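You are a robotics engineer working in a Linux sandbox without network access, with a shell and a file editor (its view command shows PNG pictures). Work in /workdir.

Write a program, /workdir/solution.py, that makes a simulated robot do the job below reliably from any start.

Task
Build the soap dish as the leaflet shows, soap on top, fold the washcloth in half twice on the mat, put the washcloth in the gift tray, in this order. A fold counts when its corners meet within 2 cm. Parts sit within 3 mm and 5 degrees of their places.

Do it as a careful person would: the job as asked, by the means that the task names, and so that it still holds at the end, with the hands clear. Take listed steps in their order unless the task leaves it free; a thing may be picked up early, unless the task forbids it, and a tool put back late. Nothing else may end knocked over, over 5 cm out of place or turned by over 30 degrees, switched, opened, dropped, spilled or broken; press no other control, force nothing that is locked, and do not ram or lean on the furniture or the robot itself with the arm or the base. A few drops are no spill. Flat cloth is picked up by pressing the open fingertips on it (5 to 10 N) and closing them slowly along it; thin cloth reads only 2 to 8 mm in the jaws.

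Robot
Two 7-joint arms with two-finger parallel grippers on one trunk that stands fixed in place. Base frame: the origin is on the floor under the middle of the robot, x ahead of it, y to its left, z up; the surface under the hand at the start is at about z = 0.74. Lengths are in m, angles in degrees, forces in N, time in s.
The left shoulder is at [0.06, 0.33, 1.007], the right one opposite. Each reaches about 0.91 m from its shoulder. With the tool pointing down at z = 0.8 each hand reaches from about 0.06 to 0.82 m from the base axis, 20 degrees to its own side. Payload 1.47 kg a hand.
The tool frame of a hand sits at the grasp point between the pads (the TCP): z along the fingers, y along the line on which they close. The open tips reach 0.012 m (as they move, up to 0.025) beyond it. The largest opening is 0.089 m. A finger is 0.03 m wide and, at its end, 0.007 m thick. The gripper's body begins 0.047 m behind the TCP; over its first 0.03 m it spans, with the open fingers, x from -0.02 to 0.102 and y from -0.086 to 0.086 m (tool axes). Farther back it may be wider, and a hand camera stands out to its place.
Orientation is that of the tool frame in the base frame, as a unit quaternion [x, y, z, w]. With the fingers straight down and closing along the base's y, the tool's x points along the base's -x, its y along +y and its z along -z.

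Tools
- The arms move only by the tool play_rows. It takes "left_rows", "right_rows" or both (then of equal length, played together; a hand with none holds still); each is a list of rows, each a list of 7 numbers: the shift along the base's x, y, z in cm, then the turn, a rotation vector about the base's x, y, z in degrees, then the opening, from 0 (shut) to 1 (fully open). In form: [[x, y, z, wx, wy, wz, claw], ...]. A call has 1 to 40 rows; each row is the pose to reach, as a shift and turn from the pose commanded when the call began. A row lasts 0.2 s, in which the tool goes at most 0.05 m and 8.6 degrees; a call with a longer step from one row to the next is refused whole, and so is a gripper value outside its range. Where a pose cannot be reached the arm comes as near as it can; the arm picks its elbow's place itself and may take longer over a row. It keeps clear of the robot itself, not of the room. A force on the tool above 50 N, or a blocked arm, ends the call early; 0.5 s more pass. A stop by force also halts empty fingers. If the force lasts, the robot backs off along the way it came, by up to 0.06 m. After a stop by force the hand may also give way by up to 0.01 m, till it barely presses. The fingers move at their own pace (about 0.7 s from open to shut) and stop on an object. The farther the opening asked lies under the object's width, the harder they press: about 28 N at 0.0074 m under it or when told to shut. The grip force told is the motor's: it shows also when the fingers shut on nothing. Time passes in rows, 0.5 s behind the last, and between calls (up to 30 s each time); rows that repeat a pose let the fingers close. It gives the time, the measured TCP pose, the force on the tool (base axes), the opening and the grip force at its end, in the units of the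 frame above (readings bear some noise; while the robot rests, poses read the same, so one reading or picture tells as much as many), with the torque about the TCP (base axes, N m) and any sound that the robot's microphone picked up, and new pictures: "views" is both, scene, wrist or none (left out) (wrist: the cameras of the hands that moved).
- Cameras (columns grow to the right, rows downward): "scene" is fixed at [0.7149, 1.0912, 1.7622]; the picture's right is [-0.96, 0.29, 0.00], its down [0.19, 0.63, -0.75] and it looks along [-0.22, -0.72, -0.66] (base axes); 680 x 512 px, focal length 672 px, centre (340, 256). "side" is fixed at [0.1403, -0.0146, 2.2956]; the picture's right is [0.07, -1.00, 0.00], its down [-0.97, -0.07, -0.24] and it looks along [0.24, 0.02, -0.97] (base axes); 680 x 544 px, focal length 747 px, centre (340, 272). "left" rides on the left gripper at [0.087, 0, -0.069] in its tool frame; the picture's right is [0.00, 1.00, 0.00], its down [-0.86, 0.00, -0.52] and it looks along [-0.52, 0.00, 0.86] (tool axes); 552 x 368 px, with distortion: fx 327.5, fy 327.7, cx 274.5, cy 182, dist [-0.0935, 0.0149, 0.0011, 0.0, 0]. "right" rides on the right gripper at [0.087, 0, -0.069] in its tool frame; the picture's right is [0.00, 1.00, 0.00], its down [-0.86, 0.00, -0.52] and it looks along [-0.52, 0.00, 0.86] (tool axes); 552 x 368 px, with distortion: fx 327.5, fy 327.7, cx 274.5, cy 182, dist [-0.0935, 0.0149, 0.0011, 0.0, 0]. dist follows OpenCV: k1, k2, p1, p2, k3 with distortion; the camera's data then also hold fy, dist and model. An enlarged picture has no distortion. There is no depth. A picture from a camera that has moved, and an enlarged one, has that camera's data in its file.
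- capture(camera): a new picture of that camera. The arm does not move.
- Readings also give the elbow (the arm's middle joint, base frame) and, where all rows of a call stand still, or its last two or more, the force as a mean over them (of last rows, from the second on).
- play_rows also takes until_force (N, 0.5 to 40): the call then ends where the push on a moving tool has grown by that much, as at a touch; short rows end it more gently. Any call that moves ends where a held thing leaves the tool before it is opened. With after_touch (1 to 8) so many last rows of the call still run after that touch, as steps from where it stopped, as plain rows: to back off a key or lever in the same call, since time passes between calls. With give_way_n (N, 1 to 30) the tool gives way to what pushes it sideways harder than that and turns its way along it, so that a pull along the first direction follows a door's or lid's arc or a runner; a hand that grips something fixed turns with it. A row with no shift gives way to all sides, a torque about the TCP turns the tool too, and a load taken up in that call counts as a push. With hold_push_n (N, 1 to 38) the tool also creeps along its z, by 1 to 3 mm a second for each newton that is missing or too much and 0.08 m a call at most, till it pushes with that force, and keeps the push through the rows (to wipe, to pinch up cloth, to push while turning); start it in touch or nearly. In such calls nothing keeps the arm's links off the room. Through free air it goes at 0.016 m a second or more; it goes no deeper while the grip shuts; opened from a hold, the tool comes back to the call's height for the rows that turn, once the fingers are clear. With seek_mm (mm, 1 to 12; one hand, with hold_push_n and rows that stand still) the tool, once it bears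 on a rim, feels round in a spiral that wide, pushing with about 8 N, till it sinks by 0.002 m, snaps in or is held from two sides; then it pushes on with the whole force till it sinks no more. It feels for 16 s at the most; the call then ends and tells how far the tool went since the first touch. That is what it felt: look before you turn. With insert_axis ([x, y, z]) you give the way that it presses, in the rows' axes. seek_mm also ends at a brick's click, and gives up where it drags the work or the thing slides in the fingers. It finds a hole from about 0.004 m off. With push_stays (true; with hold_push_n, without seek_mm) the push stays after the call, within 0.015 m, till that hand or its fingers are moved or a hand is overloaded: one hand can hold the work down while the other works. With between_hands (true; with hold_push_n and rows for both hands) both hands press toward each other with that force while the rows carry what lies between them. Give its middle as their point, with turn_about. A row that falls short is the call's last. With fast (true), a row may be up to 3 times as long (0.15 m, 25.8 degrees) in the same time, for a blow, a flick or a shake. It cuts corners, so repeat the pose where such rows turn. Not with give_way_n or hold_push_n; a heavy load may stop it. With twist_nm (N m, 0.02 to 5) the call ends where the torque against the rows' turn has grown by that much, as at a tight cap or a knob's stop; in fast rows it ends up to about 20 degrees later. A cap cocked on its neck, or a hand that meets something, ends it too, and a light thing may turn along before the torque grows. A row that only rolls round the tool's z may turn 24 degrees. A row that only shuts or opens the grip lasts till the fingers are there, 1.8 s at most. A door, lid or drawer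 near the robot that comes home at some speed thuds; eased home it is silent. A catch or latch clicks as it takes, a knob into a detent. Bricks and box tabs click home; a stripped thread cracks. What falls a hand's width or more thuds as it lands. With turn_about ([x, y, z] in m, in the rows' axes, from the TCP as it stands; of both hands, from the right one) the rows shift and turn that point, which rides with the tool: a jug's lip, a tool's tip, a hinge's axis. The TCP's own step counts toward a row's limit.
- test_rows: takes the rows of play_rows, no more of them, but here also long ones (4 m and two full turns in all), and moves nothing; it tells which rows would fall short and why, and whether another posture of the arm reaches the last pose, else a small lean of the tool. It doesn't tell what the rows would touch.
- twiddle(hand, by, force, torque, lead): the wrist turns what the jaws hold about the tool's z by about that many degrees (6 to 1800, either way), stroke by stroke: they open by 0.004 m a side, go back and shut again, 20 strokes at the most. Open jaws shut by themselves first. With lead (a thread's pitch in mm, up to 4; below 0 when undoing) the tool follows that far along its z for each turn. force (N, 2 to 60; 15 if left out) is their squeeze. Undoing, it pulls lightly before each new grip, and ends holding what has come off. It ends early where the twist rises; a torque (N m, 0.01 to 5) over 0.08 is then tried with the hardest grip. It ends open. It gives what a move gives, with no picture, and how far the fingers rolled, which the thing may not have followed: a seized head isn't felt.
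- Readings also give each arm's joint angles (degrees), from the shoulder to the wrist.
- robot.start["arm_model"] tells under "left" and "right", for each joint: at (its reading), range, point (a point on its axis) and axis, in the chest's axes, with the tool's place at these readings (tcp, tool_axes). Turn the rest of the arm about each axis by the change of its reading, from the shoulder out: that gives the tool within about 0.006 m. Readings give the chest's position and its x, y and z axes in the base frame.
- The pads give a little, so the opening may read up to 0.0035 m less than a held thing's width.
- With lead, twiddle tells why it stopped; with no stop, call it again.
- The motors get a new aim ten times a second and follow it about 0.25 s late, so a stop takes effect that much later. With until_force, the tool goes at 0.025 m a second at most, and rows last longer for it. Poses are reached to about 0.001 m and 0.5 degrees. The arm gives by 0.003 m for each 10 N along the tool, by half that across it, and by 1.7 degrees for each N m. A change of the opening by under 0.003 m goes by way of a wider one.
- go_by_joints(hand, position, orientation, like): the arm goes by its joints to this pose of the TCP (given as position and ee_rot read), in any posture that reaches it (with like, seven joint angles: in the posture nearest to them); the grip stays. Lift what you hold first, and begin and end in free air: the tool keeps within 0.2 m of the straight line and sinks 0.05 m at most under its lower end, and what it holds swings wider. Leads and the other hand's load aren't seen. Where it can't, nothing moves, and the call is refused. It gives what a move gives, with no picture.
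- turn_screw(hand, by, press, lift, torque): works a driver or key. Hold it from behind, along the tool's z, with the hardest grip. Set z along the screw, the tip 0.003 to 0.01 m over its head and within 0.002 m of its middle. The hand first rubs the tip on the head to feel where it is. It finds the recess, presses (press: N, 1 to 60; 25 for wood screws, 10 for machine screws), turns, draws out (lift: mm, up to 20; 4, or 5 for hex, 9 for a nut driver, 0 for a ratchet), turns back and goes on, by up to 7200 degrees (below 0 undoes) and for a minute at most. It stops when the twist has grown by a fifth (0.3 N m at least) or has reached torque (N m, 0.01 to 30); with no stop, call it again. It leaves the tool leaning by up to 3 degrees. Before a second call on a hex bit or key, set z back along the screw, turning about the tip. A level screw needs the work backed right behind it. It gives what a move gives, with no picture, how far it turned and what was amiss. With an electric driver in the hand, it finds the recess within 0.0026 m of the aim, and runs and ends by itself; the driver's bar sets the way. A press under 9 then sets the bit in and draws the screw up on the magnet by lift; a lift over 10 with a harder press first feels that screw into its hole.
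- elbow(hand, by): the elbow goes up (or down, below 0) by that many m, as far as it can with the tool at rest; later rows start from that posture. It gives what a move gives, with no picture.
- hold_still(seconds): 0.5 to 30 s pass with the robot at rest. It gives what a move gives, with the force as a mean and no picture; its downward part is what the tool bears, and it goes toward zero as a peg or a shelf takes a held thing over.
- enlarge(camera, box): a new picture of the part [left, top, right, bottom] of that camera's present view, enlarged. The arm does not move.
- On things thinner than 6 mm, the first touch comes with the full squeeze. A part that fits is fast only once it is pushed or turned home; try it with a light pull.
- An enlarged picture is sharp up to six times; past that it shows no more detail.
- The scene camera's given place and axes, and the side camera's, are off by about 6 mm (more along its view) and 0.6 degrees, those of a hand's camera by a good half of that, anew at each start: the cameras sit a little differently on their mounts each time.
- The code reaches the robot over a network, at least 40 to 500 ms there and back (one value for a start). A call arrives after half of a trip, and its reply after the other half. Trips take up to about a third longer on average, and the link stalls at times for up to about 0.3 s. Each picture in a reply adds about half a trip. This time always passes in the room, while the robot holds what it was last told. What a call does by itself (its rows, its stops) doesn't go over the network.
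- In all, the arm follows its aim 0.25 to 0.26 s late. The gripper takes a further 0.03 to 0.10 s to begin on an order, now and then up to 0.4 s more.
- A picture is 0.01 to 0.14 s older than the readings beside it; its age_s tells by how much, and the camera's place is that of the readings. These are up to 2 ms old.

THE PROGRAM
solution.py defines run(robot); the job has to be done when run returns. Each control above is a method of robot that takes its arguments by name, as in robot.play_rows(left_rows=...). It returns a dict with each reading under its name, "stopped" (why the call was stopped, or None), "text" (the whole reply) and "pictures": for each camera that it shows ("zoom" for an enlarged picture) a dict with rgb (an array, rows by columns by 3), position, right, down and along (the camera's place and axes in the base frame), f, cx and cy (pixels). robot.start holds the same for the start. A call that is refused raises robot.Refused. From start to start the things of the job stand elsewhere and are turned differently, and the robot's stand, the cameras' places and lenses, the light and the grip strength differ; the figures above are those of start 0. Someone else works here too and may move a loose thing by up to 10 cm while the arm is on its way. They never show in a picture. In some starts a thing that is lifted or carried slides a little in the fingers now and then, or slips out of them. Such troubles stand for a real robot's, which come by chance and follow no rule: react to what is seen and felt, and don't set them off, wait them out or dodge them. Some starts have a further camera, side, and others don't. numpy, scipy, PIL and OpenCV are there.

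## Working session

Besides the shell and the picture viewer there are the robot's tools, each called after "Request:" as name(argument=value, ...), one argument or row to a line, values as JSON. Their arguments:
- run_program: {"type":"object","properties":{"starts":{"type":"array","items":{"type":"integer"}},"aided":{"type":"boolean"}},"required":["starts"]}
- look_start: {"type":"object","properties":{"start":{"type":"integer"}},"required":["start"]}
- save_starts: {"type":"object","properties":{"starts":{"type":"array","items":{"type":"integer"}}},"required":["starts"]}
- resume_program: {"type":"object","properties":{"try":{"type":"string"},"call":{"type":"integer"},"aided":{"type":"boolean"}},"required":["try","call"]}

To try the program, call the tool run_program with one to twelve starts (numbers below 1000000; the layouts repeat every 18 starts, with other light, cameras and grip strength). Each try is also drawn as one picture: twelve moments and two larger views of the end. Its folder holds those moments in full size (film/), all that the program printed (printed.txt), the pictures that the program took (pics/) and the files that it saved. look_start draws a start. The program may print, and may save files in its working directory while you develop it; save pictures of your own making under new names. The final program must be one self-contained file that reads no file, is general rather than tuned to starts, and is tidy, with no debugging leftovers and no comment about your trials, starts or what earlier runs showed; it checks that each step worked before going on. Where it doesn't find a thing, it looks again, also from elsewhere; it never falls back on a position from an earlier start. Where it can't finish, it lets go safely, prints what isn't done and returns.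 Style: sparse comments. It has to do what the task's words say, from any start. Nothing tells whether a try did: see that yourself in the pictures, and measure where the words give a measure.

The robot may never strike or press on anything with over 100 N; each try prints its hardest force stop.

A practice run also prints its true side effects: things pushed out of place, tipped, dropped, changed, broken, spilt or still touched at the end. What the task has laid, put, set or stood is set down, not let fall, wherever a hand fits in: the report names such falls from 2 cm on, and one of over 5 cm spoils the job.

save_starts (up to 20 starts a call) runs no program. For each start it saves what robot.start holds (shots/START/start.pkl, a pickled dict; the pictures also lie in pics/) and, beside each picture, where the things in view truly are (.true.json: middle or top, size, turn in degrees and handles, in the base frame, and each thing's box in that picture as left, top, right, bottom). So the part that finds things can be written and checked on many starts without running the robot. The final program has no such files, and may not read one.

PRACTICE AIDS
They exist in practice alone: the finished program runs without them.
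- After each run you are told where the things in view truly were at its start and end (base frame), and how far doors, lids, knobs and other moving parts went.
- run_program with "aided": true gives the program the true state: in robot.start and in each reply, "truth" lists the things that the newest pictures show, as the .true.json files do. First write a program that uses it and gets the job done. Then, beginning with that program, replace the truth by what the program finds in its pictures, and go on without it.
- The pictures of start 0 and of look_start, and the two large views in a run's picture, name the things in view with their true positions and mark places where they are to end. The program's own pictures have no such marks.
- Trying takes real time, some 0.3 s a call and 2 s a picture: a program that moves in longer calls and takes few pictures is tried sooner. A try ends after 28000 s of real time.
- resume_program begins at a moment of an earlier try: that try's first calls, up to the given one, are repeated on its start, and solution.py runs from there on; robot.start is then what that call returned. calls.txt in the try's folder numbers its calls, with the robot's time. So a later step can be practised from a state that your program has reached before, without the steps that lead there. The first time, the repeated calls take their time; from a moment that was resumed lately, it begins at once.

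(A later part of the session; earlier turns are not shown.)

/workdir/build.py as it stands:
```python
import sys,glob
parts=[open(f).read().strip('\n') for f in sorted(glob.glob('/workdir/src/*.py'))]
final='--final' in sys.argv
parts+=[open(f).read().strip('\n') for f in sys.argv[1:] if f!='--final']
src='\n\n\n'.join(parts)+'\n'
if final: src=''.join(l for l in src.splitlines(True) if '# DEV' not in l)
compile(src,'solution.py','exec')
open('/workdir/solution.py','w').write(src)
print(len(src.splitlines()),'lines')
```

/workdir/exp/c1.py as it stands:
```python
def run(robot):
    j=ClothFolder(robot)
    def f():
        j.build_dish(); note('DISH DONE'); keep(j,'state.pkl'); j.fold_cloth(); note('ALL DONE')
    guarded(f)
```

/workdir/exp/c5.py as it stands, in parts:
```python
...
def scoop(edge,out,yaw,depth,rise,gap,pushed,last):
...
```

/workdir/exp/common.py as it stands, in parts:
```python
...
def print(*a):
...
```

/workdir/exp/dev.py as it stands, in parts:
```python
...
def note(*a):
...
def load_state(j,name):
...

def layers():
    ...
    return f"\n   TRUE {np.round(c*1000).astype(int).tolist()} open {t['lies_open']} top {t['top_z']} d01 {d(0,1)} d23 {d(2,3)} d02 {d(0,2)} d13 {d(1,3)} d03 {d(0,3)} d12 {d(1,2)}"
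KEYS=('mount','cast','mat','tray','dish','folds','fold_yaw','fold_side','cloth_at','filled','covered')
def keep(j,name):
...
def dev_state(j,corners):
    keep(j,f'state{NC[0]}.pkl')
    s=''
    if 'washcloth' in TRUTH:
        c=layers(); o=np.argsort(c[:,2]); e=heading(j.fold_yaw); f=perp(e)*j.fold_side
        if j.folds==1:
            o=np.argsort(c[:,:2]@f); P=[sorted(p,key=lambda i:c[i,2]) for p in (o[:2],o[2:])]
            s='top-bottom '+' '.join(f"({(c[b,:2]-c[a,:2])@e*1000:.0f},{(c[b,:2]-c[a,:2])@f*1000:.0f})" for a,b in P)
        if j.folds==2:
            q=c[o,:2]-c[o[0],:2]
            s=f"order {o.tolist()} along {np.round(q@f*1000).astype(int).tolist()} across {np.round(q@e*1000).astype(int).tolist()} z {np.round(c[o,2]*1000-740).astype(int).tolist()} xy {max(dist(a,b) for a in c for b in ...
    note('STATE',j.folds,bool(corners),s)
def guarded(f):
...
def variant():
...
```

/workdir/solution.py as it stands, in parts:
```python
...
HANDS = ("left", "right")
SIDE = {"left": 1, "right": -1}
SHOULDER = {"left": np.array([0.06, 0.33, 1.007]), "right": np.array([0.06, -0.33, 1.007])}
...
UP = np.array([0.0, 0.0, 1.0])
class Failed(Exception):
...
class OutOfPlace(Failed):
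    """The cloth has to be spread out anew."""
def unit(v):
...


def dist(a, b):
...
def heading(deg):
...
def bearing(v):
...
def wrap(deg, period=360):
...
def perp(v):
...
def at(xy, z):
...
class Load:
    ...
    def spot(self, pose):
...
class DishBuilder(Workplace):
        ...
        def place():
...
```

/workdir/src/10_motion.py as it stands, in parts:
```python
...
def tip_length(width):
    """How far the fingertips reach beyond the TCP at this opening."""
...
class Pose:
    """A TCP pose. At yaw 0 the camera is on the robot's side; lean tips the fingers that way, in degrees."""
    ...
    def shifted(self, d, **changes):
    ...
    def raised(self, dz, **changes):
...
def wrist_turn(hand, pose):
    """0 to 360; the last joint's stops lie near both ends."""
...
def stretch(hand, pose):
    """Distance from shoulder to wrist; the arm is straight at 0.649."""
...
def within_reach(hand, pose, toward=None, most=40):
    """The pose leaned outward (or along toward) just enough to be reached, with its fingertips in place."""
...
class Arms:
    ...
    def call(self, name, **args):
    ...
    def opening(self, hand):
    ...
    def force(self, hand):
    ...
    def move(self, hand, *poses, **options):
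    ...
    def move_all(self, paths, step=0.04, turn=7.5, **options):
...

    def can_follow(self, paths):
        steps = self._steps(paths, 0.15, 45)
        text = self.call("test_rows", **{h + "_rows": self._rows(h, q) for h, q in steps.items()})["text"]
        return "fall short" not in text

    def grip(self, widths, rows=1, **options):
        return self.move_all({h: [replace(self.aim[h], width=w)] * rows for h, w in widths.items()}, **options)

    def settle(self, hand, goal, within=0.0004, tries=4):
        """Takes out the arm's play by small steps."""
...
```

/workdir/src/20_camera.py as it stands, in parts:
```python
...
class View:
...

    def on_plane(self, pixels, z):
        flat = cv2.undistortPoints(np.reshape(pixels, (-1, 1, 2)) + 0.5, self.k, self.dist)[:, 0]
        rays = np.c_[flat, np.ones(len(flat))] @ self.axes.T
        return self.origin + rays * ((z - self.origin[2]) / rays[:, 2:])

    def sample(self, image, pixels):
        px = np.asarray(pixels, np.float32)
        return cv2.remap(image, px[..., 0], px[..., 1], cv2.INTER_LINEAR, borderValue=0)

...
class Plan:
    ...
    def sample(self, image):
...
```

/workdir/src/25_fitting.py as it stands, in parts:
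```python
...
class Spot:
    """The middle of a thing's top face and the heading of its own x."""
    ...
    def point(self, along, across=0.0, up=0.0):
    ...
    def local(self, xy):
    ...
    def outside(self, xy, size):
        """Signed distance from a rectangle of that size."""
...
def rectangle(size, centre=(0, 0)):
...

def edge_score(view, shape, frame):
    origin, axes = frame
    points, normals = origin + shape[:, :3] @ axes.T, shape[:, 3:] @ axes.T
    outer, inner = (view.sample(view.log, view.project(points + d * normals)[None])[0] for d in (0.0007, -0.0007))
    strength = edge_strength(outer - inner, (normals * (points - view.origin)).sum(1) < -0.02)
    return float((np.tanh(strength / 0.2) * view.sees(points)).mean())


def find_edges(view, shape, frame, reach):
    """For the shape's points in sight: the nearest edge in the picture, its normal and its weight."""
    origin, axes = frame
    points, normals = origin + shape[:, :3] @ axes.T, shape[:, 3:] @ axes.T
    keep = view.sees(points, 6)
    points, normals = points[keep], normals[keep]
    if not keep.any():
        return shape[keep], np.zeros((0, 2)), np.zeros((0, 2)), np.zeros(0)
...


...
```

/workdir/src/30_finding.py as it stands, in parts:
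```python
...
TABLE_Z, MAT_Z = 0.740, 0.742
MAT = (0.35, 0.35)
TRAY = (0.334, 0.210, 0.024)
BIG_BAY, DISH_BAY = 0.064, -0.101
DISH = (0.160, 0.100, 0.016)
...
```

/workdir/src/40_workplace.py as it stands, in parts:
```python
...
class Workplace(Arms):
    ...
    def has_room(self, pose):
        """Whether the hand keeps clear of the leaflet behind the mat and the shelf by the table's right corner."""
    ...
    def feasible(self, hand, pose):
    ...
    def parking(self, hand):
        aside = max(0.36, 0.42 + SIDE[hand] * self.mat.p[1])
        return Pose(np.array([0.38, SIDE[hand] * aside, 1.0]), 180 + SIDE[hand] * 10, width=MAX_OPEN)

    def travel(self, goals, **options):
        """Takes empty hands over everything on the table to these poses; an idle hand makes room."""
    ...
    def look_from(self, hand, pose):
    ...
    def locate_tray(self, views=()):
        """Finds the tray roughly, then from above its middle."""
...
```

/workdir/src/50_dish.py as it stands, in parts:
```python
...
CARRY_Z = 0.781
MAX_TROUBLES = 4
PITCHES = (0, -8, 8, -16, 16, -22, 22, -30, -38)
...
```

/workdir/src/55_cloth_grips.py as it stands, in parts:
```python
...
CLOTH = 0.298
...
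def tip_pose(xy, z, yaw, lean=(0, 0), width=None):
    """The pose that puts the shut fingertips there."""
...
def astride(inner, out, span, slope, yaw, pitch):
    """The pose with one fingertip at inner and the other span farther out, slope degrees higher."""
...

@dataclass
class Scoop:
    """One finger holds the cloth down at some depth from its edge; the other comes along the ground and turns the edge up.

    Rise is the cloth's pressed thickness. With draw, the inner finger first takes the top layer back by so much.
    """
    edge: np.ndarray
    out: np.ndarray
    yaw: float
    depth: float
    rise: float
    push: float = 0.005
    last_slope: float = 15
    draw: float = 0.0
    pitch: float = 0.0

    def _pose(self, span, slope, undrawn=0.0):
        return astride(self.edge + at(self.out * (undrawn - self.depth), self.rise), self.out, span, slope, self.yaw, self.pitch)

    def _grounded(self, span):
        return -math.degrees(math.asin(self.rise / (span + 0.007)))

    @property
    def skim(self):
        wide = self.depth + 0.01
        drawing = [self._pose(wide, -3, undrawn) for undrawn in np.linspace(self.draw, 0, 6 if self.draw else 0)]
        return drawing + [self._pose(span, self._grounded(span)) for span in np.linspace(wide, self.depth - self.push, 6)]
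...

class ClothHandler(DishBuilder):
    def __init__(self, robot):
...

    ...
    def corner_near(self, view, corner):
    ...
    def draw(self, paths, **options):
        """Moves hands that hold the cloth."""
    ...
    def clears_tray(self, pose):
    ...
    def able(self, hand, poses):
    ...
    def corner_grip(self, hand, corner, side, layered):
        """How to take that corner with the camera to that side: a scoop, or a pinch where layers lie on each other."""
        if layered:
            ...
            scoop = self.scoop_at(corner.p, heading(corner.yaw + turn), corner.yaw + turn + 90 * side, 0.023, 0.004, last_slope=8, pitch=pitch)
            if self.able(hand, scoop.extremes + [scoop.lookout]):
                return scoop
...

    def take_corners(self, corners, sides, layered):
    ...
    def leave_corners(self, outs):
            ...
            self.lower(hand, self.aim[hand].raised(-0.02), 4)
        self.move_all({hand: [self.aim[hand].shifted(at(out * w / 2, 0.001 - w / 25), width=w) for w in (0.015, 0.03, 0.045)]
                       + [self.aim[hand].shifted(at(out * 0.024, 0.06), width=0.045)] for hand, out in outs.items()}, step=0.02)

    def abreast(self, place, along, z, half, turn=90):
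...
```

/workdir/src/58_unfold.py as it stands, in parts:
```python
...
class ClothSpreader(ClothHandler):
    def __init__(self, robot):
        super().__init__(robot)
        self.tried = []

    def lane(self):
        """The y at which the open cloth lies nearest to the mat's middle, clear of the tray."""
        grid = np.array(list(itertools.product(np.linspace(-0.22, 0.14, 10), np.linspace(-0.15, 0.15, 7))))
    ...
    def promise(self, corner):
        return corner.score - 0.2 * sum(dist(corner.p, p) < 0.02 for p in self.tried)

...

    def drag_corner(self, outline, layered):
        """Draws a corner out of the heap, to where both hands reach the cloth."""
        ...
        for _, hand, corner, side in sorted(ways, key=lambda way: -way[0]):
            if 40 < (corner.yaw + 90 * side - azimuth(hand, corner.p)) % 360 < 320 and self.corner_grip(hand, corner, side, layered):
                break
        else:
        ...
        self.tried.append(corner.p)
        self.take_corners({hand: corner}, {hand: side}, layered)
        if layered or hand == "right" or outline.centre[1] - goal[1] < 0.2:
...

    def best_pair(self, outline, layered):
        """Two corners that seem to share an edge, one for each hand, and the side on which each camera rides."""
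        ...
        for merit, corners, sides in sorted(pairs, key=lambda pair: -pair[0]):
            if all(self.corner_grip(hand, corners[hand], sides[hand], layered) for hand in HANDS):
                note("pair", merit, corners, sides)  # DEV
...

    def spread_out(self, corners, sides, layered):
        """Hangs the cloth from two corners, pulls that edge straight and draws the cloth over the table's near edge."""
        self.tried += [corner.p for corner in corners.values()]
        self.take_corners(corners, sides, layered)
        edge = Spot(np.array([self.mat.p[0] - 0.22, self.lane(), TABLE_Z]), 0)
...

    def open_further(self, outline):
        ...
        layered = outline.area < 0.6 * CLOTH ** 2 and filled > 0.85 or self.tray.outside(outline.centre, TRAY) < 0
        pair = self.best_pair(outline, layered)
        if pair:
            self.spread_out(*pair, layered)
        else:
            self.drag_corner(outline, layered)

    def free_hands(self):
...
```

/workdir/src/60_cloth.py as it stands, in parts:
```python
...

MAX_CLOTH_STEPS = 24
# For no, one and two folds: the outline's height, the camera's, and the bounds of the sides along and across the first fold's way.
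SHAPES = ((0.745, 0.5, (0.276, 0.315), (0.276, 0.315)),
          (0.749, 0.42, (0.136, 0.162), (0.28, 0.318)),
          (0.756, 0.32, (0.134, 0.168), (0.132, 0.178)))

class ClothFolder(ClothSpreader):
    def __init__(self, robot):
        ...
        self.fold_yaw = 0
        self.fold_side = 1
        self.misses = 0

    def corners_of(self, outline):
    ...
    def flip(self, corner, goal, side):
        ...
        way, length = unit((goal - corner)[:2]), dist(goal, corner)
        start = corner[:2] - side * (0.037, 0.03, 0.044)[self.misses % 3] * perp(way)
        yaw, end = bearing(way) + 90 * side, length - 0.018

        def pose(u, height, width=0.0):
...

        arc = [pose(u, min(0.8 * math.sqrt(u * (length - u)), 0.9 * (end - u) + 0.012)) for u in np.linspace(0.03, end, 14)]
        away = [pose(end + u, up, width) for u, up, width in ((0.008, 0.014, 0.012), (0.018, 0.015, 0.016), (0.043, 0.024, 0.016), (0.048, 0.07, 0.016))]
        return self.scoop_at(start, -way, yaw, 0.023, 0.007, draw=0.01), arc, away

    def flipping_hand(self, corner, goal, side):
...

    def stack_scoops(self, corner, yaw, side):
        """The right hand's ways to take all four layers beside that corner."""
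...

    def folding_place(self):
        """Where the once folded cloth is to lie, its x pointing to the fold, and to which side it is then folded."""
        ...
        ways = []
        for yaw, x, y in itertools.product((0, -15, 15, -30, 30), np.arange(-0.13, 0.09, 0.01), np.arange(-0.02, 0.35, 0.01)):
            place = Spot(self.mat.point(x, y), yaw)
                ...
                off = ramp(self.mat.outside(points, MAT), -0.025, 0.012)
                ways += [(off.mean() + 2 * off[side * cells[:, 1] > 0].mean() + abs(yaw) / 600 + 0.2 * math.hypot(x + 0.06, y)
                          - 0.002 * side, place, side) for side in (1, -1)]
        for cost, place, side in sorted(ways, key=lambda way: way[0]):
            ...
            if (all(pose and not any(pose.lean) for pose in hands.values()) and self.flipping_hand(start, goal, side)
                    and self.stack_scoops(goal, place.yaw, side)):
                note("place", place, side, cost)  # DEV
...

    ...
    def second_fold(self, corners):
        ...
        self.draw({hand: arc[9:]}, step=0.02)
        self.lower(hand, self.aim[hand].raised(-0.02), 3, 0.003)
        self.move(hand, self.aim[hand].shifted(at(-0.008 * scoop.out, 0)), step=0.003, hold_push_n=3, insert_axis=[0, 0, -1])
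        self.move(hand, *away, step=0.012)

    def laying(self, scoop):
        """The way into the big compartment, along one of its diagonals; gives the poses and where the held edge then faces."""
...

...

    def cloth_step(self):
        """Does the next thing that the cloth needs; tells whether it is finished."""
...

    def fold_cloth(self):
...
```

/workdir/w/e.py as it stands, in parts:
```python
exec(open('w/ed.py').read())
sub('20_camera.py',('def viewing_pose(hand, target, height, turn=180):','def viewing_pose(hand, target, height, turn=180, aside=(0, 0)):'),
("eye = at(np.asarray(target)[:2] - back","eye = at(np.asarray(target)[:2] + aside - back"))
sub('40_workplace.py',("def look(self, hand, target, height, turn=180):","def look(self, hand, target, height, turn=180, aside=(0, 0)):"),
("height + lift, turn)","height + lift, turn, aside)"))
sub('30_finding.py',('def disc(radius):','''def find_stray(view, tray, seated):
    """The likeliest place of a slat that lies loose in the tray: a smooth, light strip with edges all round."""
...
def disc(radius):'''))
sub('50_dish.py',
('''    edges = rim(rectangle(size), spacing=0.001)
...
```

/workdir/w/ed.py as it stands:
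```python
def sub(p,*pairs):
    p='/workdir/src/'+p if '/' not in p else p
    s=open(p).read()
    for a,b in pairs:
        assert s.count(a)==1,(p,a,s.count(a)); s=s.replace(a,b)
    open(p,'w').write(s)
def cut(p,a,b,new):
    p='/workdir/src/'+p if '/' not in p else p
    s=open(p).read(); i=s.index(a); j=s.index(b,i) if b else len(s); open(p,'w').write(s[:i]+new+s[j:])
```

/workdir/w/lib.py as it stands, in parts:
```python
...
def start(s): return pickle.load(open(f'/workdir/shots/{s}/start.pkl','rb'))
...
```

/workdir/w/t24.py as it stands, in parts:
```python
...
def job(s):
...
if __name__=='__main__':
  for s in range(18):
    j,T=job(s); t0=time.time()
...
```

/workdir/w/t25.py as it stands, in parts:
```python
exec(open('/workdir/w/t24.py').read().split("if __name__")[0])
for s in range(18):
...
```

```bash
cd /workdir
cp src/60_cloth.py w/60_v2.py
python3 - <<'E'
exec(open('/workdir/w/ed.py').read())
sub('40_workplace.py',("aside = max(0.36, 0.42 + SIDE[hand] * self.mat.p[1])","aside = 0.54 if hand == \"left\" else 0.42 - self.mat.p[1]"))
sub('30_finding.py',("MAT = (0.35, 0.35)\n","MAT = (0.35, 0.35)\nTABLE_EDGE = -0.221\n"))
cut('25_fitting.py','def edge_score','def find_edges','')
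cut('20_camera.py','    def on_plane','    def sample(self, image, pixels)','')
cut('10_motion.py','    def can_follow','    def grip(','')
sub('55_cloth_grips.py',
("class ClothHandler(DishBuilder):",'''@dataclass
class Clamp:
    """One finger goes under an edge that juts out over the table by room; the other comes down on top."""
    edge: np.ndarray
    out: np.ndarray
    room: float

    @property
    def yaw(self):
        return bearing(self.out) + 90

    def _pose(self, under, z, span=0.085):
        lower = at(self.edge - self.out * under, TABLE_Z + z)
        return astride(lower - unit(at(self.out, -1)) * span, self.out, span, -45, self.yaw, 0)

    @property
    def approach(self):
        droop = max(self.room - 0.028, 0)
        return [self._pose(-0.03, 0.06), self._pose(-0.03, -0.005), self._pose(-0.012, -0.025 - droop), self._pose(0.012, -0.021 - droop)]

    @property
    def bite(self):
        return [self._pose(0.014, -0.005, 0.08)] + [self._pose(0.02, 0.008, span) for span in (*np.linspace(0.06, 0, 8), 0)]


class ClothHandler(DishBuilder):'''),
('''        self.move_all({hand: [self.aim[hand].shifted(at(out * w / 2, 0.001 - w / 25), width=w) for w in (0.015, 0.03, 0.045)]
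                       + [self.aim[hand].shifted(at(out * 0.024, 0.06), width=0.045)] for hand, out in outs.items()}, step=0.02)
''','''        stages = [(w / 2, 0.001 - w / 25, w) for w in (0.015, 0.03, 0.045)] + [(0.024, 0.06, 0.045)]
        self.move_all({hand: [within_reach(hand, self.aim[hand].shifted(at(out * u, up), width=w)) for u, up, w in stages]
                       for hand, out in outs.items()}, step=0.02)
'''),
('''            if self.able(hand, scoop.extremes + [scoop.lookout]):''','''            if self.able(hand, scoop.extremes + [scoop.lookout]) and self.mat.local(corner.p)[0] > TABLE_EDGE + 0.03:'''),
)
sub('58_unfold.py',
("corner.score - 0.2 * sum","corner.score - 0.3 * sum"),
('''        pair = self.best_pair(outline, layered)
        if pair:
            self.spread_out(*pair, layered)
        else:
            self.drag_corner(outline, layered)
''','''        for pinched in (True,) if layered or self.misses % 2 else (False, True):
            pair = self.best_pair(outline, pinched)
            if pair:
                return self.spread_out(*pair, pinched)
        return self.drag_corner(outline, layered, layered or self.misses % 2 == 1)
'''),
("def drag_corner(self, outline, layered):","def drag_corner(self, outline, layered, pinched):"),
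("self.corner_grip(hand, corner, side, layered):\n                break","self.corner_grip(hand, corner, side, pinched):\n                break"),
("self.take_corners({hand: corner}, {hand: side}, layered)","self.take_corners({hand: corner}, {hand: side}, pinched)"),
("def best_pair(self, outline, layered):","def best_pair(self, outline, pinched):"),
("sides[hand], layered) for hand in HANDS","sides[hand], pinched) for hand in HANDS"),
("def spread_out(self, corners, sides, layered):","def spread_out(self, corners, sides, pinched):"),
("self.take_corners(corners, sides, layered)","self.take_corners(corners, sides, pinched)"),
("        self.tried = []\n\n    def lane","        self.tried = []\n        self.misses = 0\n\n    def lane"),
)
s=open('src/55_cloth_grips.py').read().replace('layered','pinched').replace("a scoop, or a pinch where layers lie on each other","a pinch, which leaves the layers below, or a scoop")
open('src/55_cloth_grips.py','w').write(s)
sub('60_cloth.py',("        self.fold_side = 1\n        self.misses = 0\n","        self.fold_side = 1\n"),
("(0.756, 0.32, (0.134, 0.168), (0.132, 0.178))","(0.756, 0.32, (0.122, 0.17), (0.128, 0.178))"))
cut('60_cloth.py','    def stack_scoops','    def folding_place','''    def clamp_at(self, corner, yaw, side):
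        """The right hand's grip on all four layers beside that corner, askew where the arm would fold up too far."""
        edge = corner[:2] - side * (0.022, 0.018, 0.027)[self.misses % 3] * perp(heading(yaw))
        for skew in range(0, 31, 5):
            out = heading(yaw + 180 - skew)
            along, across = self.mat.local(self.mat.p[:2] - out)
            clamp = Clamp(edge, out, (TABLE_EDGE - self.mat.local(edge)[0] - 0.015 * abs(across)) / along)
            if stretch("right", clamp.approach[2]) > 0.2:
                return clamp
        return None

    def push_plan(self, back, corner, side):
        """The hand and the poses to push the folded cloth from the back until its open corner juts out over the table."""
        wanted, offset = self.mat.yaw + (5 if side > 0 else -20), back.local(corner)
        for length in np.arange(0, 0.35, 0.002):
            turn = np.clip(wanted - back.yaw, -250 * length, 250 * length)
            track = [Spot(back.p - at(t * length * heading(back.yaw + t * turn / 2), 0), back.yaw + t * turn) for t in np.linspace(0, 1, 5)]
            clamp = self.clamp_at(track[-1].point(*offset), track[-1].yaw, side)
            if clamp and clamp.room > 0.023 or self.mat.local(track[-1].point(*offset))[0] < TABLE_EDGE - 0.045:
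                break
        swept = np.array([spot.point(*xy) for spot in track for xy in rectangle((CLOTH / 2, CLOTH / 2), (-CLOTH / 4, 0))])
        if not clamp or self.tray.outside(swept, TRAY).min() < 0.005:
            return None
        stations = [(back.point(0.026), back.yaw)] + [(spot.point(-PUSH_DENT), spot.yaw + side * min(i * 2.5, 5)) for i, spot in enumerate(track)]
        for turn, hand in itertools.product((180, 0), sorted(HANDS, key=lambda hand: dist(back.p, SHOULDER[hand]))):
            poses = [Pose(at(xy, MAT_Z + tip_length(0.08)), yaw + turn, width=0.08) for xy, yaw in stations]
            if self.able(hand, poses) and min(stretch(hand, pose) for pose in poses) > 0.2:
                return hand, poses, track[-1].point(-CLOTH / 4)
        return None

''')
sub('60_cloth.py',("and self.stack_scoops(goal, place.yaw, side)):","and self.push_plan(Spot(place.point(CLOTH / 4, side * CLOTH / 4), place.yaw), goal, side)):"),
("MAX_CLOTH_STEPS = 24\n","MAX_CLOTH_STEPS = 30\nPUSH_DENT = 0.018\n"),
('''        self.lower(hand, self.aim[hand].raised(-0.02), 3, 0.003)
        self.move(hand, self.aim[hand].shifted(at(-0.008 * scoop.out, 0)), step=0.003, hold_push_n=3, insert_axis=[0, 0, -1])
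        self.move(hand, *away, step=0.012)
''','''        dev_probe(self, hand, "arc")  # DEV
        self.lower(hand, self.aim[hand].raised(-0.02), 3, 0.003)
        dev_probe(self, hand, "down")  # DEV
        pressed = self.aim[hand]
        self.move(hand, pressed, pressed, pressed.shifted(at(-0.01 * scoop.out, 0)), step=0.002, hold_push_n=4, insert_axis=[0, 0, -1])
        dev_probe(self, hand, "dragged")  # DEV
        self.move(hand, *away, step=0.012)
'''),
("end = bearing(way) + 90 * side, length - 0.018","end = bearing(way) + 90 * side, length - 0.019"),
("((0.008, 0.014, 0.012), (0.018, 0.015, 0.016), (0.043, 0.024, 0.016), (0.048, 0.07, 0.016))","((0.01, 0.014, 0.012), (0.02, 0.015, 0.016), (0.045, 0.024, 0.016), (0.05, 0.07, 0.016))"),
("(0.037, 0.03, 0.044)","(0.04, 0.033, 0.046)"))
cut('60_cloth.py','    def laying','    def cloth_step','''    def push_to_edge(self, corners):
        """Gives a finger room to get under all four layers."""
        side = self.fold_side
        behind, beside = corners[:1:-1][::side]
        plan = self.push_plan(Spot(0.54 * behind.p + 0.46 * beside.p, self.fold_yaw), corners[side < 0].p, side)
        if not plan:
            raise OutOfPlace("the folded washcloth cannot be got to the table's edge")
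        hand, poses, self.cloth_at = plan
        self.travel({hand: poses[0].raised(0.05)})
        self.move(hand, poses[0].raised(0.025), step=0.02)
        self.lower(hand, poses[0].raised(-0.008), 4, 0.003)
        rise = self.aim[hand].p[2] - poses[0].p[2] + 0.001
        note("push", hand, poses[0], poses[-1], rise)  # DEV
        if rise > 0.007:
            raise Failed("something lies behind the washcloth")
        end = poses[-1].raised(rise)
        self.move(hand, *[pose.raised(rise) for pose in poses], end, step=0.008)
        dev_probe(self, hand, "pushed")  # DEV
        back = unit(poses[-2].p - poses[-1].p + 0.001 * at(heading(self.fold_yaw), 0))
        self.move(hand, end.shifted(0.02 * back + 0.002 * UP), end.shifted(0.035 * back + 0.06 * UP), step=0.02)

    def laying(self, clamp):
        """The way into the big compartment, along one of its diagonals; gives the poses and where the held edge then faces."""
        ways = []
        for out in (heading(self.tray.yaw + 90 * k) for k in range(4)):
            aside, yaw = -self.fold_side * perp(out), clamp.yaw + bearing(-out) - self.fold_yaw
            end, along = self.tray.point(BIG_BAY)[:2] + 0.038 * out + 0.056 * aside, unit(out + 0.85 * aside)
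            path = [within_reach("right", tip_pose(end + along * u, z, yaw, -out * lean))
                    for u, z, lean in ((-0.2, 0.99, 10), (-0.19, 0.935, 10), (-0.14, 0.875, 10), (-0.02, 0.778, 0), (0, 0.762, 0))]
            if all(pose and self.feasible("right", pose) and stretch("right", pose) > 0.22 for pose in path):
                turn = abs(wrist_turn("right", path[0]) - wrist_turn("right", clamp.approach[0]))
                ways.append((turn / 30 + sum(np.linalg.norm(pose.lean) for pose in path) / 5, path, out))
        if not ways:
            raise Failed("the gift tray is out of reach")
        return min(ways, key=lambda way: way[0])[1:]

    def lay_in_tray(self, corners):
        hand, corner = "right", corners[self.fold_side < 0]
        clamp = self.clamp_at(corner.p, self.fold_yaw, self.fold_side)
        note("clamp", clamp and (clamp.edge, bearing(clamp.out), clamp.room), self.fold_yaw)  # DEV
        if not clamp or clamp.room < 0.015:
            return self.push_to_edge(corners)
        self.locate_tray()
        self.corner_near(self.look_from(hand, Pose(at(clamp.edge + 0.02 * heading(clamp.yaw), 0.89), clamp.yaw, width=0.085)), corner)
        path, out = self.laying(clamp)
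        above, beside, below, under = clamp.approach
        self.travel({hand: above})
        self.move(hand, beside, below, below, step=0.015)
        self.settle(hand, below, 0.001, 2)
        self.lower(hand, under, 6, 0.005)
        dev_probe(self, hand, "under")  # DEV
        self.move(hand, *clamp.bite, step=0.006)
        dev_probe(self, hand, "shut")  # DEV
        if not 0.0084 < self.opening(hand) < 0.0135:
            self.move(hand, *clamp.bite[-3::-1], under, below, beside, step=0.012)
            raise Failed("the fingers did not take all four layers flat")
        hold, inward = clamp.edge - 0.025 * clamp.out, unit(self.cloth_at[:2] - corner.p[:2])
        self.draw({hand: [tip_pose(hold + inward * u, z, clamp.yaw, -lean * clamp.out)
                          for u, z, lean in ((0.005, 0.785, 45), (0.04, 0.86, 25), (0.07, 0.95, 10), (0.07, 0.99, 10))]}, step=0.025)
        self.fold_yaw, self.cloth_at = bearing(-out), self.tray.point(BIG_BAY)
        self.draw({hand: path[:1] * 3}, step=0.03)
        self.draw({hand: path[1:]}, step=0.015)
        dev_probe(self, hand, "laid")  # DEV
        away = perp(heading(path[-1].yaw)) * -1
        self.move(hand, *[path[-1].shifted(at(away * u, up), width=width) for u, up, width
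                          in ((0.006, 0, 0.02), (0.014, 0.004, 0.03), (0.03, 0.018, 0.03), (0.04, 0.07, 0.03))], step=0.012)

''')
sub('60_cloth.py',("away = perp(heading(path[-1].yaw)) * -1","away = heading(path[-1].yaw - 90)"))
E
cat >> exp/dev.py <<'E'
def stack(j):
    c=layers(); e=heading(j.fold_yaw); f=perp(e)*j.fold_side
    o=getattr(j,'order',None)
    if o is None: o=np.argsort(c[:,2])
    q=c[o,:2]-c[o[0],:2]
    return f"along {np.round(q@f*1000).astype(int).tolist()} across {np.round(q@e*1000).astype(int).tolist()} z {np.round(c[o,2]*1000-740).astype(int).tolist()} xy {max(dist(a,b) for a in c for b in c)*1000:.0f}"
def dev_probe(j,h,label):
    if not j.robot.start.get('truth'): return note('PROBE',label,j.pose(h),j.force(h),j.opening(h))
    p,f,w=j.pose(h),j.force(h),j.opening(h); TRUTH.pop('washcloth',None); j.call('capture',camera=h)
    note('PROBE',label,p,f,w,stack(j) if 'washcloth' in TRUTH else '')
E
python3 - <<'E'
exec(open('/workdir/w/ed.py').read())
sub('/workdir/exp/dev.py',("        if j.folds==1:\n","        if j.folds==1:\n            oo=np.argsort(c[:,:2]@f); j.order=[*sorted(oo[2:],key=lambda i:c[i,2]),*sorted(oo[:2],key=lambda i:-c[i,2])]\n"),
("            q=c[o,:2]-c[o[0],:2]\n            s=f\"order","            o=np.array(getattr(j,'order',o)); q=c[o,:2]-c[o[0],:2]\n            s=f\"order"),
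("'filled','covered')","'filled','covered','order')"))
cut('/workdir/w/t24.py',"    L=[(sc","",'''    hand,poses,c=j.push_plan(Spot(place.point(CLOTH / 4, side * CLOTH / 4), place.yaw), goal, side)
    y=wrap(poses[-1].yaw-5*side,180); cl=j.clamp_at(c[:2]+(-heading(y)+side*perp(heading(y)))*CLOTH/4,y,side); j.fold_yaw=y
    path,out=j.laying(cl)
    print('place',np.round(place.p[:2]-j.mat.p[:2],2),place.yaw,side,'off',np.round(j.mat.outside(np.r_[q,q2],MAT)*1000).astype(int),j.flipping_hand(st,goal,side),'push',hand,round(poses[0].yaw),round(poses[-1].yaw),round(dist(poses[0].p,poses[-1].p),2),'clamp',np.round(cl.edge,2),round(bearing(cl.out)),round(stretch('right',cl.approach[2]),2),'lay',round(bearing(out)),round(time.time()-t0,1))
''')
E
python3 build.py exp/dev.py exp/c1.py; python3 w/undef.py; python3 w/t24.py
```

```text
2124 lines
undefined {}
self attrs set()
unused ['save_state', 'variant', 'load_state'] ['T0']
0 mat [ 0.56 -0.04] 0 tray [-0.01 -0.37] -15 lane 0.0 place [-0.06  0.  ] 0 -1 off [ -40  -26 -161  -26  -26  -26] right push right 180 155 0.16 clamp [ 0.31 -0.09] 160 0.24 lay 75 0.8
1 mat [ 0.61 -0.04] 0 tray [ 0.01 -0.27] 42 lane 0.11 place [-0.07  0.04] 0 -1 off [ -30  -30 -135  -66   14   14] right push right 180 155 0.15 clamp [ 0.36 -0.06] 160 0.3 lay 42 0.6
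2 mat [ 0.56 -0.04] 0 tray [-0.03 -0.34] -176 lane 0.0 place [-0.06  0.  ] 0 -1 off [ -40  -26 -161  -26  -26  -26] right push right 180 155 0.16 clamp [ 0.31 -0.09] 160 0.24 lay 94 0.7
3 mat [ 0.66 -0.09] 0 tray [-0.04 -0.38] -107 lane 0.0 place [-0.06  0.01] 0 -1 off [ -40  -36 -161  -36  -16  -16] right push right 180 155 0.16 clamp [ 0.41 -0.13] 160 0.26 lay 73 0.8
4 mat [0.56 0.01] 0 tray [ 0.   -0.36] 136 lane 0.01 place [-0.06  0.  ] 0 1 off [ -40  -26 -161  -26  -26  -26] left push left 180 190 0.16 clamp [0.31 0.12] -175 0.38 lay 136 0.7
5 mat [ 0.71 -0.04] 0 tray [-0.02 -0.35] 117 lane 0.02 place [-0.12  0.01] 0 -1 off [  20   20 -130  -36   20  -16] right push right 180 162 0.09 clamp [ 0.46 -0.12] 168 0.29 lay -153 2.9
6 mat [ 0.61 -0.09] 0 tray [-0.   -0.24] -18 lane 0.09 place [-0.03  0.08] -30 -1 off [ -58   -6 -132  -89   71   -3] left push right 150 155 0.15 clamp [ 0.36 -0.07] 160 0.29 lay 72 1.1
7 mat [ 0.56 -0.14] 0 tray [-0.02 -0.24] 176 lane 0.07 place [-0.03  0.07] -15 -1 off [ -73  -34 -124  -82   58   20] right push right 165 155 0.17 clamp [ 0.31 -0.12] 160 0.22 lay 86 1.4
8 mat [ 0.51 -0.04] 0 tray [-0.   -0.37] -57 lane 0.01 place [-0.06  0.  ] 0 1 off [ -40  -26 -161  -26  -26  -26] left push left 180 190 0.16 clamp [0.26 0.07] -175 0.32 lay 123 0.7
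9 mat [0.56 0.06] 0 tray [ 0.   -0.34] -58 lane 0.03 place [-0.04  0.03] -15 -1 off [ -63  -24 -143  -42   18  -20] left push right 165 155 0.16 clamp [0.31 0.03] 160 0.36 lay 122 1.1
10 mat [0.51 0.01] 0 tray [-0.01 -0.36] 8 lane 0.0 place [-0.06  0.  ] 0 1 off [ -40  -26 -161  -26  -26  -26] left push left 180 190 0.16 clamp [0.26 0.12] -175 0.37 lay 98 0.7
11 mat [ 0.66 -0.14] 0 tray [-0.05 -0.39] 93 lane 0.0 place [-0.06  0.  ] 0 -1 off [ -40  -26 -161  -26  -26  -26] right push right 180 155 0.16 clamp [ 0.41 -0.19] 160 0.22 lay 93 0.7
12 mat [ 0.61 -0.19] 0 tray [-0.02 -0.1 ] -122 lane 0.28 place [-0.08  0.25] -15 -1 off [ 94  16  56 -88 238 200] left push right 165 155 0.11 clamp [ 0.36 -0.01] 160 0.34 lay 148 0.9
13 mat [ 0.51 -0.09] 0 tray [-0.01 -0.39] 74 lane 0.0 place [-0.06  0.  ] 0 1 off [ -40  -26 -161  -26  -26  -26] right push right 180 190 0.16 clamp [0.26 0.02] -175 0.27 lay 74 0.7
14 mat [ 0.51 -0.29] 0 tray [-0.09 -0.36] -87 lane 0.15 Traceback (most recent call last):
  File "/workdir/w/t24.py", line 23, in <module>
    path,out=j.laying(cl)
             ~~~~~~~~^^^^
  File "/workdir/src/60_cloth.py", line 179, in laying
    aside, yaw = -self.fold_side * perp(out), clamp.yaw + bearing(-out) - self.fold_yaw
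                                              ^^^^^^^^^
AttributeError: 'NoneType' object has no attribute 'yaw'
```

```bash
cd /workdir; python3 - <<'E'
exec(open('/workdir/w/ed.py').read())
sub('60_cloth.py',("- 0.002 * side, place, side)","- 0.02 * side, place, side)"),("clamp.approach[2]) > 0.2:","clamp.approach[2]) > least:"),
("def clamp_at(self, corner, yaw, side):","def clamp_at(self, corner, yaw, side, least):"),("track[-1].yaw, side)\n","track[-1].yaw, side, 0.205)\n"),
("self.clamp_at(corner.p, self.fold_yaw, self.fold_side)","self.clamp_at(corner.p, self.fold_yaw, self.fold_side, 0.185)"))
sub('/workdir/w/t24.py',("y,side); j.fold","y,side,.185); j.fold"),("for s in range(18):","for s in map(int,sys.argv[1:] or range(18)):"))
E
python3 w/t24.py 0 2 3 9 11 14 15 16 17
python3 - <<'E'
exec(open('/workdir/w/t24.py').read().split("if __name__")[0])
for s,(x,y,yaw) in ((12,(-.06,.21,-30)),(7,(.04,.07,0))):
    j,T=job(s); place=Spot(j.mat.point(x,y),yaw); side=-1
    back=Spot(place.point(CLOTH/4,side*CLOTH/4),yaw); goal=place.point(.006-CLOTH/4,side*(CLOTH/2+.004))
    print(s,j.push_plan(back,goal,side) is not None)
    for turn in (180,0):
      for h in HANDS:
        p=Pose(at(back.point(.026),.757),yaw+turn,width=.08); print(h,turn,j.feasible(h,p),j.clears_tray(p),j.has_room(p),round(stretch(h,p),2),round(wrist_turn(h,p)))
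E
```

```text
0 mat [ 0.56 -0.04] 0 tray [-0.01 -0.37] -15 lane 0.0 place [-0.07 -0.01] 0 1 off [ -30  -30 -165  -36  -16  -16] left push left 180 190 0.15 clamp [0.31 0.06] -175 0.32 lay 75 0.8
2 mat [ 0.56 -0.04] 0 tray [-0.03 -0.34] -176 lane 0.0 place [-0.07 -0.01] 0 1 off [ -30  -30 -165  -36  -16  -16] left push left 180 190 0.15 clamp [0.31 0.06] -175 0.32 lay 94 0.8
3 mat [ 0.66 -0.09] 0 tray [-0.04 -0.38] -107 lane 0.0 place [-0.06  0.01] 0 -1 off [ -40  -36 -161  -36  -16  -16] right push right 180 155 0.16 clamp [ 0.41 -0.13] 160 0.26 lay 73 0.9
9 mat [0.56 0.06] 0 tray [ 0.   -0.34] -58 lane 0.03 place [-0.05  0.  ] -30 1 off [ -60   -9 -138  -83   14   -9] left push left 150 190 0.2 clamp [0.31 0.16] -175 0.42 lay 122 1.0
11 mat [ 0.66 -0.14] 0 tray [-0.05 -0.39] 93 lane 0.0 place [-0.06  0.  ] 0 -1 off [ -40  -26 -161  -26  -26  -26] right push right 180 155 0.16 clamp [ 0.41 -0.19] 160 0.22 lay 93 0.7
14 mat [ 0.51 -0.29] 0 tray [-0.09 -0.36] -87 lane 0.15 place [-0.04  0.04] 30 1 off [-70   4 -98  31 -49 -76] right push right 210 190 0.14 clamp [ 0.25 -0.14] 160 0.19 lay 93 269.2
15 mat [0.61 0.01] 0 tray [-0.01 -0.35] 14 lane 0.0 place [-0.06  0.  ] 0 1 off [ -40  -26 -161  -26  -26  -26] left push left 180 190 0.16 clamp [0.36 0.12] -175 0.39 lay 104 1.0
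16 mat [ 0.51 -0.09] 0 tray [-0.   -0.24] -82 lane 0.12 place [-0.04  0.11] -15 -1 off [ -46  -24  -84 -122   98   60] left push right 165 155 0.16 clamp [ 0.26 -0.04] 160 0.29 lay 98 1.4
17 mat [0.56 0.01] 0 tray [ 0.03 -0.28] -13 lane 0.04 place [0.03 0.02] -30 -1 off [-118  -66  -80  -29   11   -6] left push right 150 155 0.21 clamp [0.31 0.  ] 160 0.33 lay 77 2.0
12 False
left 180 True False True 0.61 188
right 180 True False True 0.51 127
left 0 False False True 0.61 8
right 0 True False True 0.51 307
7 False
left 180 False True False 0.72 216
right 180 False True False 0.59 164
left 0 False True True 0.72 36
right 0 False True True 0.59 344
```

```bash
cd /workdir; python3 - <<'E'
exec(open('/workdir/w/ed.py').read())
cut('60_cloth.py','    def clamp_at','        stations = [','''    def clamp_at(self, corner, yaw, side):
        """The right hand's grip on all four layers beside that corner, askew where the arm would fold up too far."""
        edge = corner[:2] - side * (0.022, 0.018, 0.027)[self.misses % 3] * perp(heading(yaw))
        for skew in range(0, 31, 5):
            out = heading(yaw + 180 - skew)
            along, across = self.mat.local(self.mat.p[:2] - out)
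            clamp = Clamp(edge, out, (TABLE_EDGE - self.mat.local(edge)[0] - 0.015 * abs(across)) / along)
            if clamp.stretch > 0.2 or across < -0.5:
                break
        return clamp

    def push_plan(self, back, corner, side):
        """The hand and the poses to push the folded cloth from the back until its open corner juts out over the table."""
        for wanted in (5, -5) if side > 0 else (-20, -30):
            length = 0.0
            for _ in range(5):
                turn = np.clip(self.mat.yaw + wanted - back.yaw, -250 * length, 250 * length)
                track = [Spot(back.p - at(t * length * heading(back.yaw + t * turn / 2), 0), back.yaw + t * turn) for t in np.linspace(0, 1, 5)]
                clamp = self.clamp_at(track[-1].point(*back.local(corner)), track[-1].yaw, side)
                length = max(length + 0.9 * (0.023 - clamp.room), 0)
            if clamp.stretch > 0.19:
                break
        swept = np.array([spot.point(*xy) for spot in track for xy in rectangle((CLOTH / 2, CLOTH / 2), (-CLOTH / 4, 0))])
        if clamp.stretch < 0.18 or self.tray.outside(swept, TRAY).min() < 0.005:
            return None
''')
sub('60_cloth.py',("self.fold_side, 0.185)","self.fold_side)"),("        if not clamp or clamp.room < 0.015:\n            return self.push_to_edge(corners)\n","        if clamp.room < 0.015:\n            return self.push_to_edge(corners)\n        if clamp.stretch < 0.16:\n            raise OutOfPlace(\"the folded washcloth lies too near the shoulder\")\n"),
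("(0, -15, 15, -30, 30), np.arange(-0.13","range(-40, 21, 10), np.arange(-0.13"))
sub('55_cloth_grips.py',("    @property\n    def bite","    @property\n    def stretch(self):\n        return stretch(\"right\", self._pose(-0.012, -0.025))\n\n    @property\n    def bite"))
sub('/workdir/w/t24.py',("y,side,.185); j.fold","y,side); j.fold"))
E
timeout 500 python3 w/t24.py
```

```text
0 mat [ 0.56 -0.04] 0 tray [-0.01 -0.37] -15 lane 0.0 place [-0.07 -0.01] 0 1 off [ -30  -30 -165  -36  -16  -16] left push left 180 190 0.15 clamp [0.31 0.06] -175 0.32 lay 75 1.0
1 mat [ 0.61 -0.04] 0 tray [ 0.01 -0.27] 42 lane 0.11 place [-0.05  0.  ] -30 1 off [ -60   -9 -138  -83   14   -9] left push right 150 190 0.2 clamp [0.36 0.06] -175 0.34 lay 132 0.8
2 mat [ 0.56 -0.04] 0 tray [-0.03 -0.34] -176 lane 0.0 place [-0.07 -0.01] 0 1 off [ -30  -30 -165  -36  -16  -16] left push left 180 190 0.15 clamp [0.31 0.06] -175 0.32 lay 94 0.9
3 mat [ 0.66 -0.09] 0 tray [-0.04 -0.38] -107 lane 0.0 place [-0.06  0.01] 0 -1 off [ -40  -36 -161  -36  -16  -16] right push right 180 155 0.15 clamp [ 0.41 -0.13] 160 0.26 lay 73 1.1
4 mat [0.56 0.01] 0 tray [ 0.   -0.36] 136 lane 0.01 place [-0.06  0.  ] 0 1 off [ -40  -26 -161  -26  -26  -26] left push left 180 190 0.16 clamp [0.31 0.12] -175 0.38 lay 136 0.8
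5 mat [ 0.71 -0.04] 0 tray [-0.02 -0.35] 117 lane 0.02 place [-0.1   0.01] 10 -1 off [  -2  -25 -148  -51   24   -5] right push right 190 165 0.13 clamp [ 0.46 -0.11] 170 0.29 lay -153 1.9
6 mat [ 0.61 -0.09] 0 tray [-0.   -0.24] -18 lane 0.09 place [-0.03  0.08] -30 -1 off [ -58   -6 -132  -89   71   -3] left push right 150 155 0.14 clamp [ 0.36 -0.07] 160 0.28 lay 72 1.8
7 mat [ 0.56 -0.14] 0 tray [-0.02 -0.24] 176 lane 0.07 place [-0.01  0.06] -20 -1 off [ -90  -44 -115  -70   50    0] right push right 160 155 0.18 clamp [ 0.31 -0.13] 160 0.21 lay 86 1.5
8 mat [ 0.51 -0.04] 0 tray [-0.   -0.37] -57 lane 0.01 place [-0.06  0.  ] 0 1 off [ -40  -26 -161  -26  -26  -26] left push left 180 190 0.16 clamp [0.26 0.07] -175 0.32 lay 123 0.9
9 mat [0.56 0.06] 0 tray [ 0.   -0.34] -58 lane 0.03 place [-0.03 -0.01] -40 1 off [ -88  -23 -117  -52    8   -3] left push left 140 190 0.22 clamp [0.31 0.15] -175 0.41 lay 122 1.2
10 mat [0.51 0.01] 0 tray [-0.01 -0.36] 8 lane 0.0 place [-0.06  0.  ] 0 1 off [ -40  -26 -161  -26  -26  -26] left push left 180 190 0.16 clamp [0.26 0.12] -175 0.37 lay 98 0.9
11 mat [ 0.66 -0.14] 0 tray [-0.05 -0.39] 93 lane 0.0 place [-0.05 -0.01] 10 1 off [ -52  -26 -152  -25   -5  -31] right push right 190 190 0.15 clamp [ 0.41 -0.04] -175 0.29 lay 93 0.9
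12 mat [ 0.61 -0.19] 0 tray [-0.02 -0.1 ] -122 lane 0.28 place [-0.07  0.25] -20 -1 off [100  16  50 -90 240 190] left push right 160 155 0.12 clamp [ 0.36 -0.01] 160 0.34 lay 148 1.2
13 mat [ 0.51 -0.09] 0 tray [-0.01 -0.39] 74 lane 0.0 place [-0.06  0.  ] 0 1 off [ -40  -26 -161  -26  -26  -26] right push right 180 190 0.16 clamp [0.26 0.02] -175 0.27 lay 74 0.8
14 mat [ 0.51 -0.29] 0 tray [-0.09 -0.36] -87 lane 0.15 place [-0.05  0.  ] -10 1 off [ -52  -15 -152  -41  -26  -15] right push right 170 180 0.19 clamp [ 0.26 -0.14] 150 0.21 lay 93 1.1
15 mat [0.61 0.01] 0 tray [-0.01 -0.35] 14 lane 0.0 place [-0.06  0.  ] 0 1 off [ -40  -26 -161  -26  -26  -26] left push left 180 190 0.16 clamp [0.36 0.12] -175 0.39 lay 104 0.8
16 mat [ 0.51 -0.09] 0 tray [-0.   -0.24] -82 lane 0.12 place [-0.05  0.11] -10 -1 off [ -52  -26  -78 -125   95   69] right push right 170 155 0.15 clamp [ 0.26 -0.04] 160 0.29 lay 98 1.3
17 mat [0.56 0.01] 0 tray [ 0.03 -0.28] -13 lane 0.04 place [0.03 0.02] -30 -1 off [-118  -66  -80  -29   11   -6] left push right 150 155 0.21 clamp [0.31 0.  ] 160 0.33 lay 77 1.9
```

```bash
cd /workdir; python3 - <<'E'
exec(open('/workdir/w/ed.py').read())
sub('60_cloth.py',("abs(yaw) / 600","abs(yaw) / 300"),("- 0.02 * side, place, side)","- 0.01 * side, place, side)"))
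sub('50_dish.py',("MAX_TROUBLES = 4","MAX_TROUBLES = 8"))
E
timeout 500 python3 w/t24.py | cut -c1-4,50-; python3 build.py exp/dev.py exp/c1.py; python3 w/undef.py
```

```text
0 ma 0.0 place [-0.06  0.  ] 0 -1 off [ -40  -26 -161  -26  -26  -26] right push right 180 155 0.15 clamp [ 0.31 -0.09] 160 0.24 lay 75 1.0
1 ma0.11 place [-0.07  0.04] 0 -1 off [ -30  -30 -135  -66   14   14] right push right 180 155 0.14 clamp [ 0.36 -0.06] 160 0.3 lay 42 0.9
2 mae 0.0 place [-0.06  0.  ] 0 -1 off [ -40  -26 -161  -26  -26  -26] right push right 180 155 0.15 clamp [ 0.31 -0.09] 160 0.24 lay 94 1.0
3 mae 0.0 place [-0.06  0.01] 0 -1 off [ -40  -36 -161  -36  -16  -16] right push right 180 155 0.15 clamp [ 0.41 -0.13] 160 0.26 lay 73 1.0
4 ma.01 place [-0.06  0.  ] 0 1 off [ -40  -26 -161  -26  -26  -26] left push left 180 190 0.16 clamp [0.31 0.12] -175 0.38 lay 136 0.8
5 ma 0.02 place [-0.1   0.01] 10 -1 off [  -2  -25 -148  -51   24   -5] right push right 190 165 0.13 clamp [ 0.46 -0.11] 170 0.29 lay -153 1.9
6 ma 0.09 place [-0.03  0.08] -30 -1 off [ -58   -6 -132  -89   71   -3] left push right 150 155 0.14 clamp [ 0.36 -0.07] 160 0.28 lay 72 2.2
7 ma 0.07 place [-0.01  0.06] -20 -1 off [ -90  -44 -115  -70   50    0] right push right 160 155 0.18 clamp [ 0.31 -0.13] 160 0.21 lay 86 1.8
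8 ma 0.01 place [-0.06  0.  ] 0 1 off [ -40  -26 -161  -26  -26  -26] left push left 180 190 0.16 clamp [0.26 0.07] -175 0.32 lay 123 0.8
9 ma.03 place [-0.06  0.02] -10 -1 off [ -42  -16 -162  -35    5  -21] left push right 170 155 0.14 clamp [0.31 0.02] 160 0.35 lay 122 1.5
10 m0 place [-0.06  0.  ] 0 1 off [ -40  -26 -161  -26  -26  -26] left push left 180 190 0.16 clamp [0.26 0.12] -175 0.37 lay 98 0.8
11 m 0.0 place [-0.06  0.  ] 0 -1 off [ -40  -26 -161  -26  -26  -26] right push right 180 155 0.15 clamp [ 0.41 -0.19] 160 0.22 lay 93 0.9
12 mne 0.28 place [-0.07  0.25] -20 -1 off [100  16  50 -90 240 190] left push right 160 155 0.12 clamp [ 0.36 -0.01] 160 0.34 lay 148 1.1
13 m 0.0 place [-0.06  0.  ] 0 1 off [ -40  -26 -161  -26  -26  -26] right push right 180 190 0.16 clamp [0.26 0.02] -175 0.27 lay 74 0.8
14 me 0.15 place [-0.05  0.  ] -10 1 off [ -52  -15 -152  -41  -26  -15] right push right 170 180 0.19 clamp [ 0.26 -0.14] 150 0.21 lay 93 1.2
15 m.0 place [-0.06  0.  ] 0 1 off [ -40  -26 -161  -26  -26  -26] left push left 180 190 0.16 clamp [0.36 0.12] -175 0.39 lay 104 0.8
16 me 0.12 place [-0.05  0.11] -10 -1 off [ -52  -26  -78 -125   95   69] right push right 170 155 0.15 clamp [ 0.26 -0.04] 160 0.29 lay 98 1.3
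17 m0.04 place [0.03 0.02] -30 -1 off [-118  -66  -80  -29   11   -6] left push right 150 155 0.21 clamp [0.31 0.  ] 160 0.33 lay 77 2.5
2132 lines
undefined {}
self attrs set()
unused ['variant', 'load_state', 'save_state'] ['T0']
```

```bash
cd /workdir; cat > exp/r1.py <<'E'
def run(robot):
    j=ClothFolder(robot); JOB[0]=j; V=variant(); load_state(j,'/workdir/runs/'+V['st']+'.pkl'); note('DISH DONE')
    globals().update(V.get('g',{}))
    for t in robot.start.get('truth',[]): TRUTH[t['name']]=t
    guarded(lambda: (j.fold_cloth(),note('ALL DONE')))
E
python3 build.py exp/dev.py exp/r1.py; echo "dict(st='051_start8/state189',g=dict(MAX_CLOTH_STEPS=4))" > w/queue.txt
```

```text
2132 lines
```

Request:
resume_program(
  try="051_start8",
  call=189,
  aided=true,
)

```text
start 8: the program ran to its end; ended at 453 s after 26 calls; force stops 0; side effects: none; picture: runs/060_start8/film.png
truly, at the start (base frame, m): slat middle [0.38, 0.064, 0.75], turned 48.0 degrees; slat middle [0.432, 0.218, 0.748], turned -141.0 degrees; slat middle [0.419, -0.098, 0.75], turned 96.0 degrees; slat middle [0.402, 0.439, 0.748], turned 94.0 degrees; slat middle [0.592, 0.0, 0.75], turned -85.0 degrees; slat middle [0.395, 0.137, 0.75], turned 78.0 degrees; orange soap middle [0.542, -0.467, 0.757], turned 25.0 degrees; washcloth middle [0.58, 0.342, 0.76], its own corners [[0.583, 0.341, 0.743], [0.632, 0.234, 0.743], [0.465, 0.377, 0.743], [0.625, 0.48, 0.744]], 34% lying open; mat top [0.512, -0.04, 0.742], turned 90.0 degrees; gift tray inside top [0.542, -0.467, 0.744], turned -147.0 degrees; soap dish middle [0.452, -0.328, 0.752], turned 33.0 degrees; gift tray middle [0.507, -0.413, 0.752], turned 33.0 degrees
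truly, at the end (base frame, m): slat middle [0.437, -0.338, 0.761], turned 34.0 degrees; slat middle [0.481, -0.309, 0.761], turned -146.0 degrees; slat middle [0.394, -0.366, 0.761], turned 34.0 degrees; slat middle [0.502, -0.295, 0.761], turned 34.0 degrees; slat middle [0.416, -0.352, 0.761], turned -146.0 degrees; slat middle [0.459, -0.323, 0.761], turned 34.0 degrees; orange soap middle [0.449, -0.33, 0.783], turned 34.0 degrees; washcloth middle [0.54, -0.457, 0.756], its own corners [[0.569, -0.356, 0.754], [0.564, -0.357, 0.76], [0.551, -0.366, 0.77], [0.564, -0.364, 0.747]], 26% lying open; mat top [0.512, -0.04, 0.742], turned 90.0 degrees; gift tray inside top [0.542, -0.467, 0.744], turned -147.0 degrees; gift tray middle [0.507, -0.413, 0.752], turned 33.0 degrees; soap dish middle [0.448, -0.331, 0.752], turned 34.0 degrees
```

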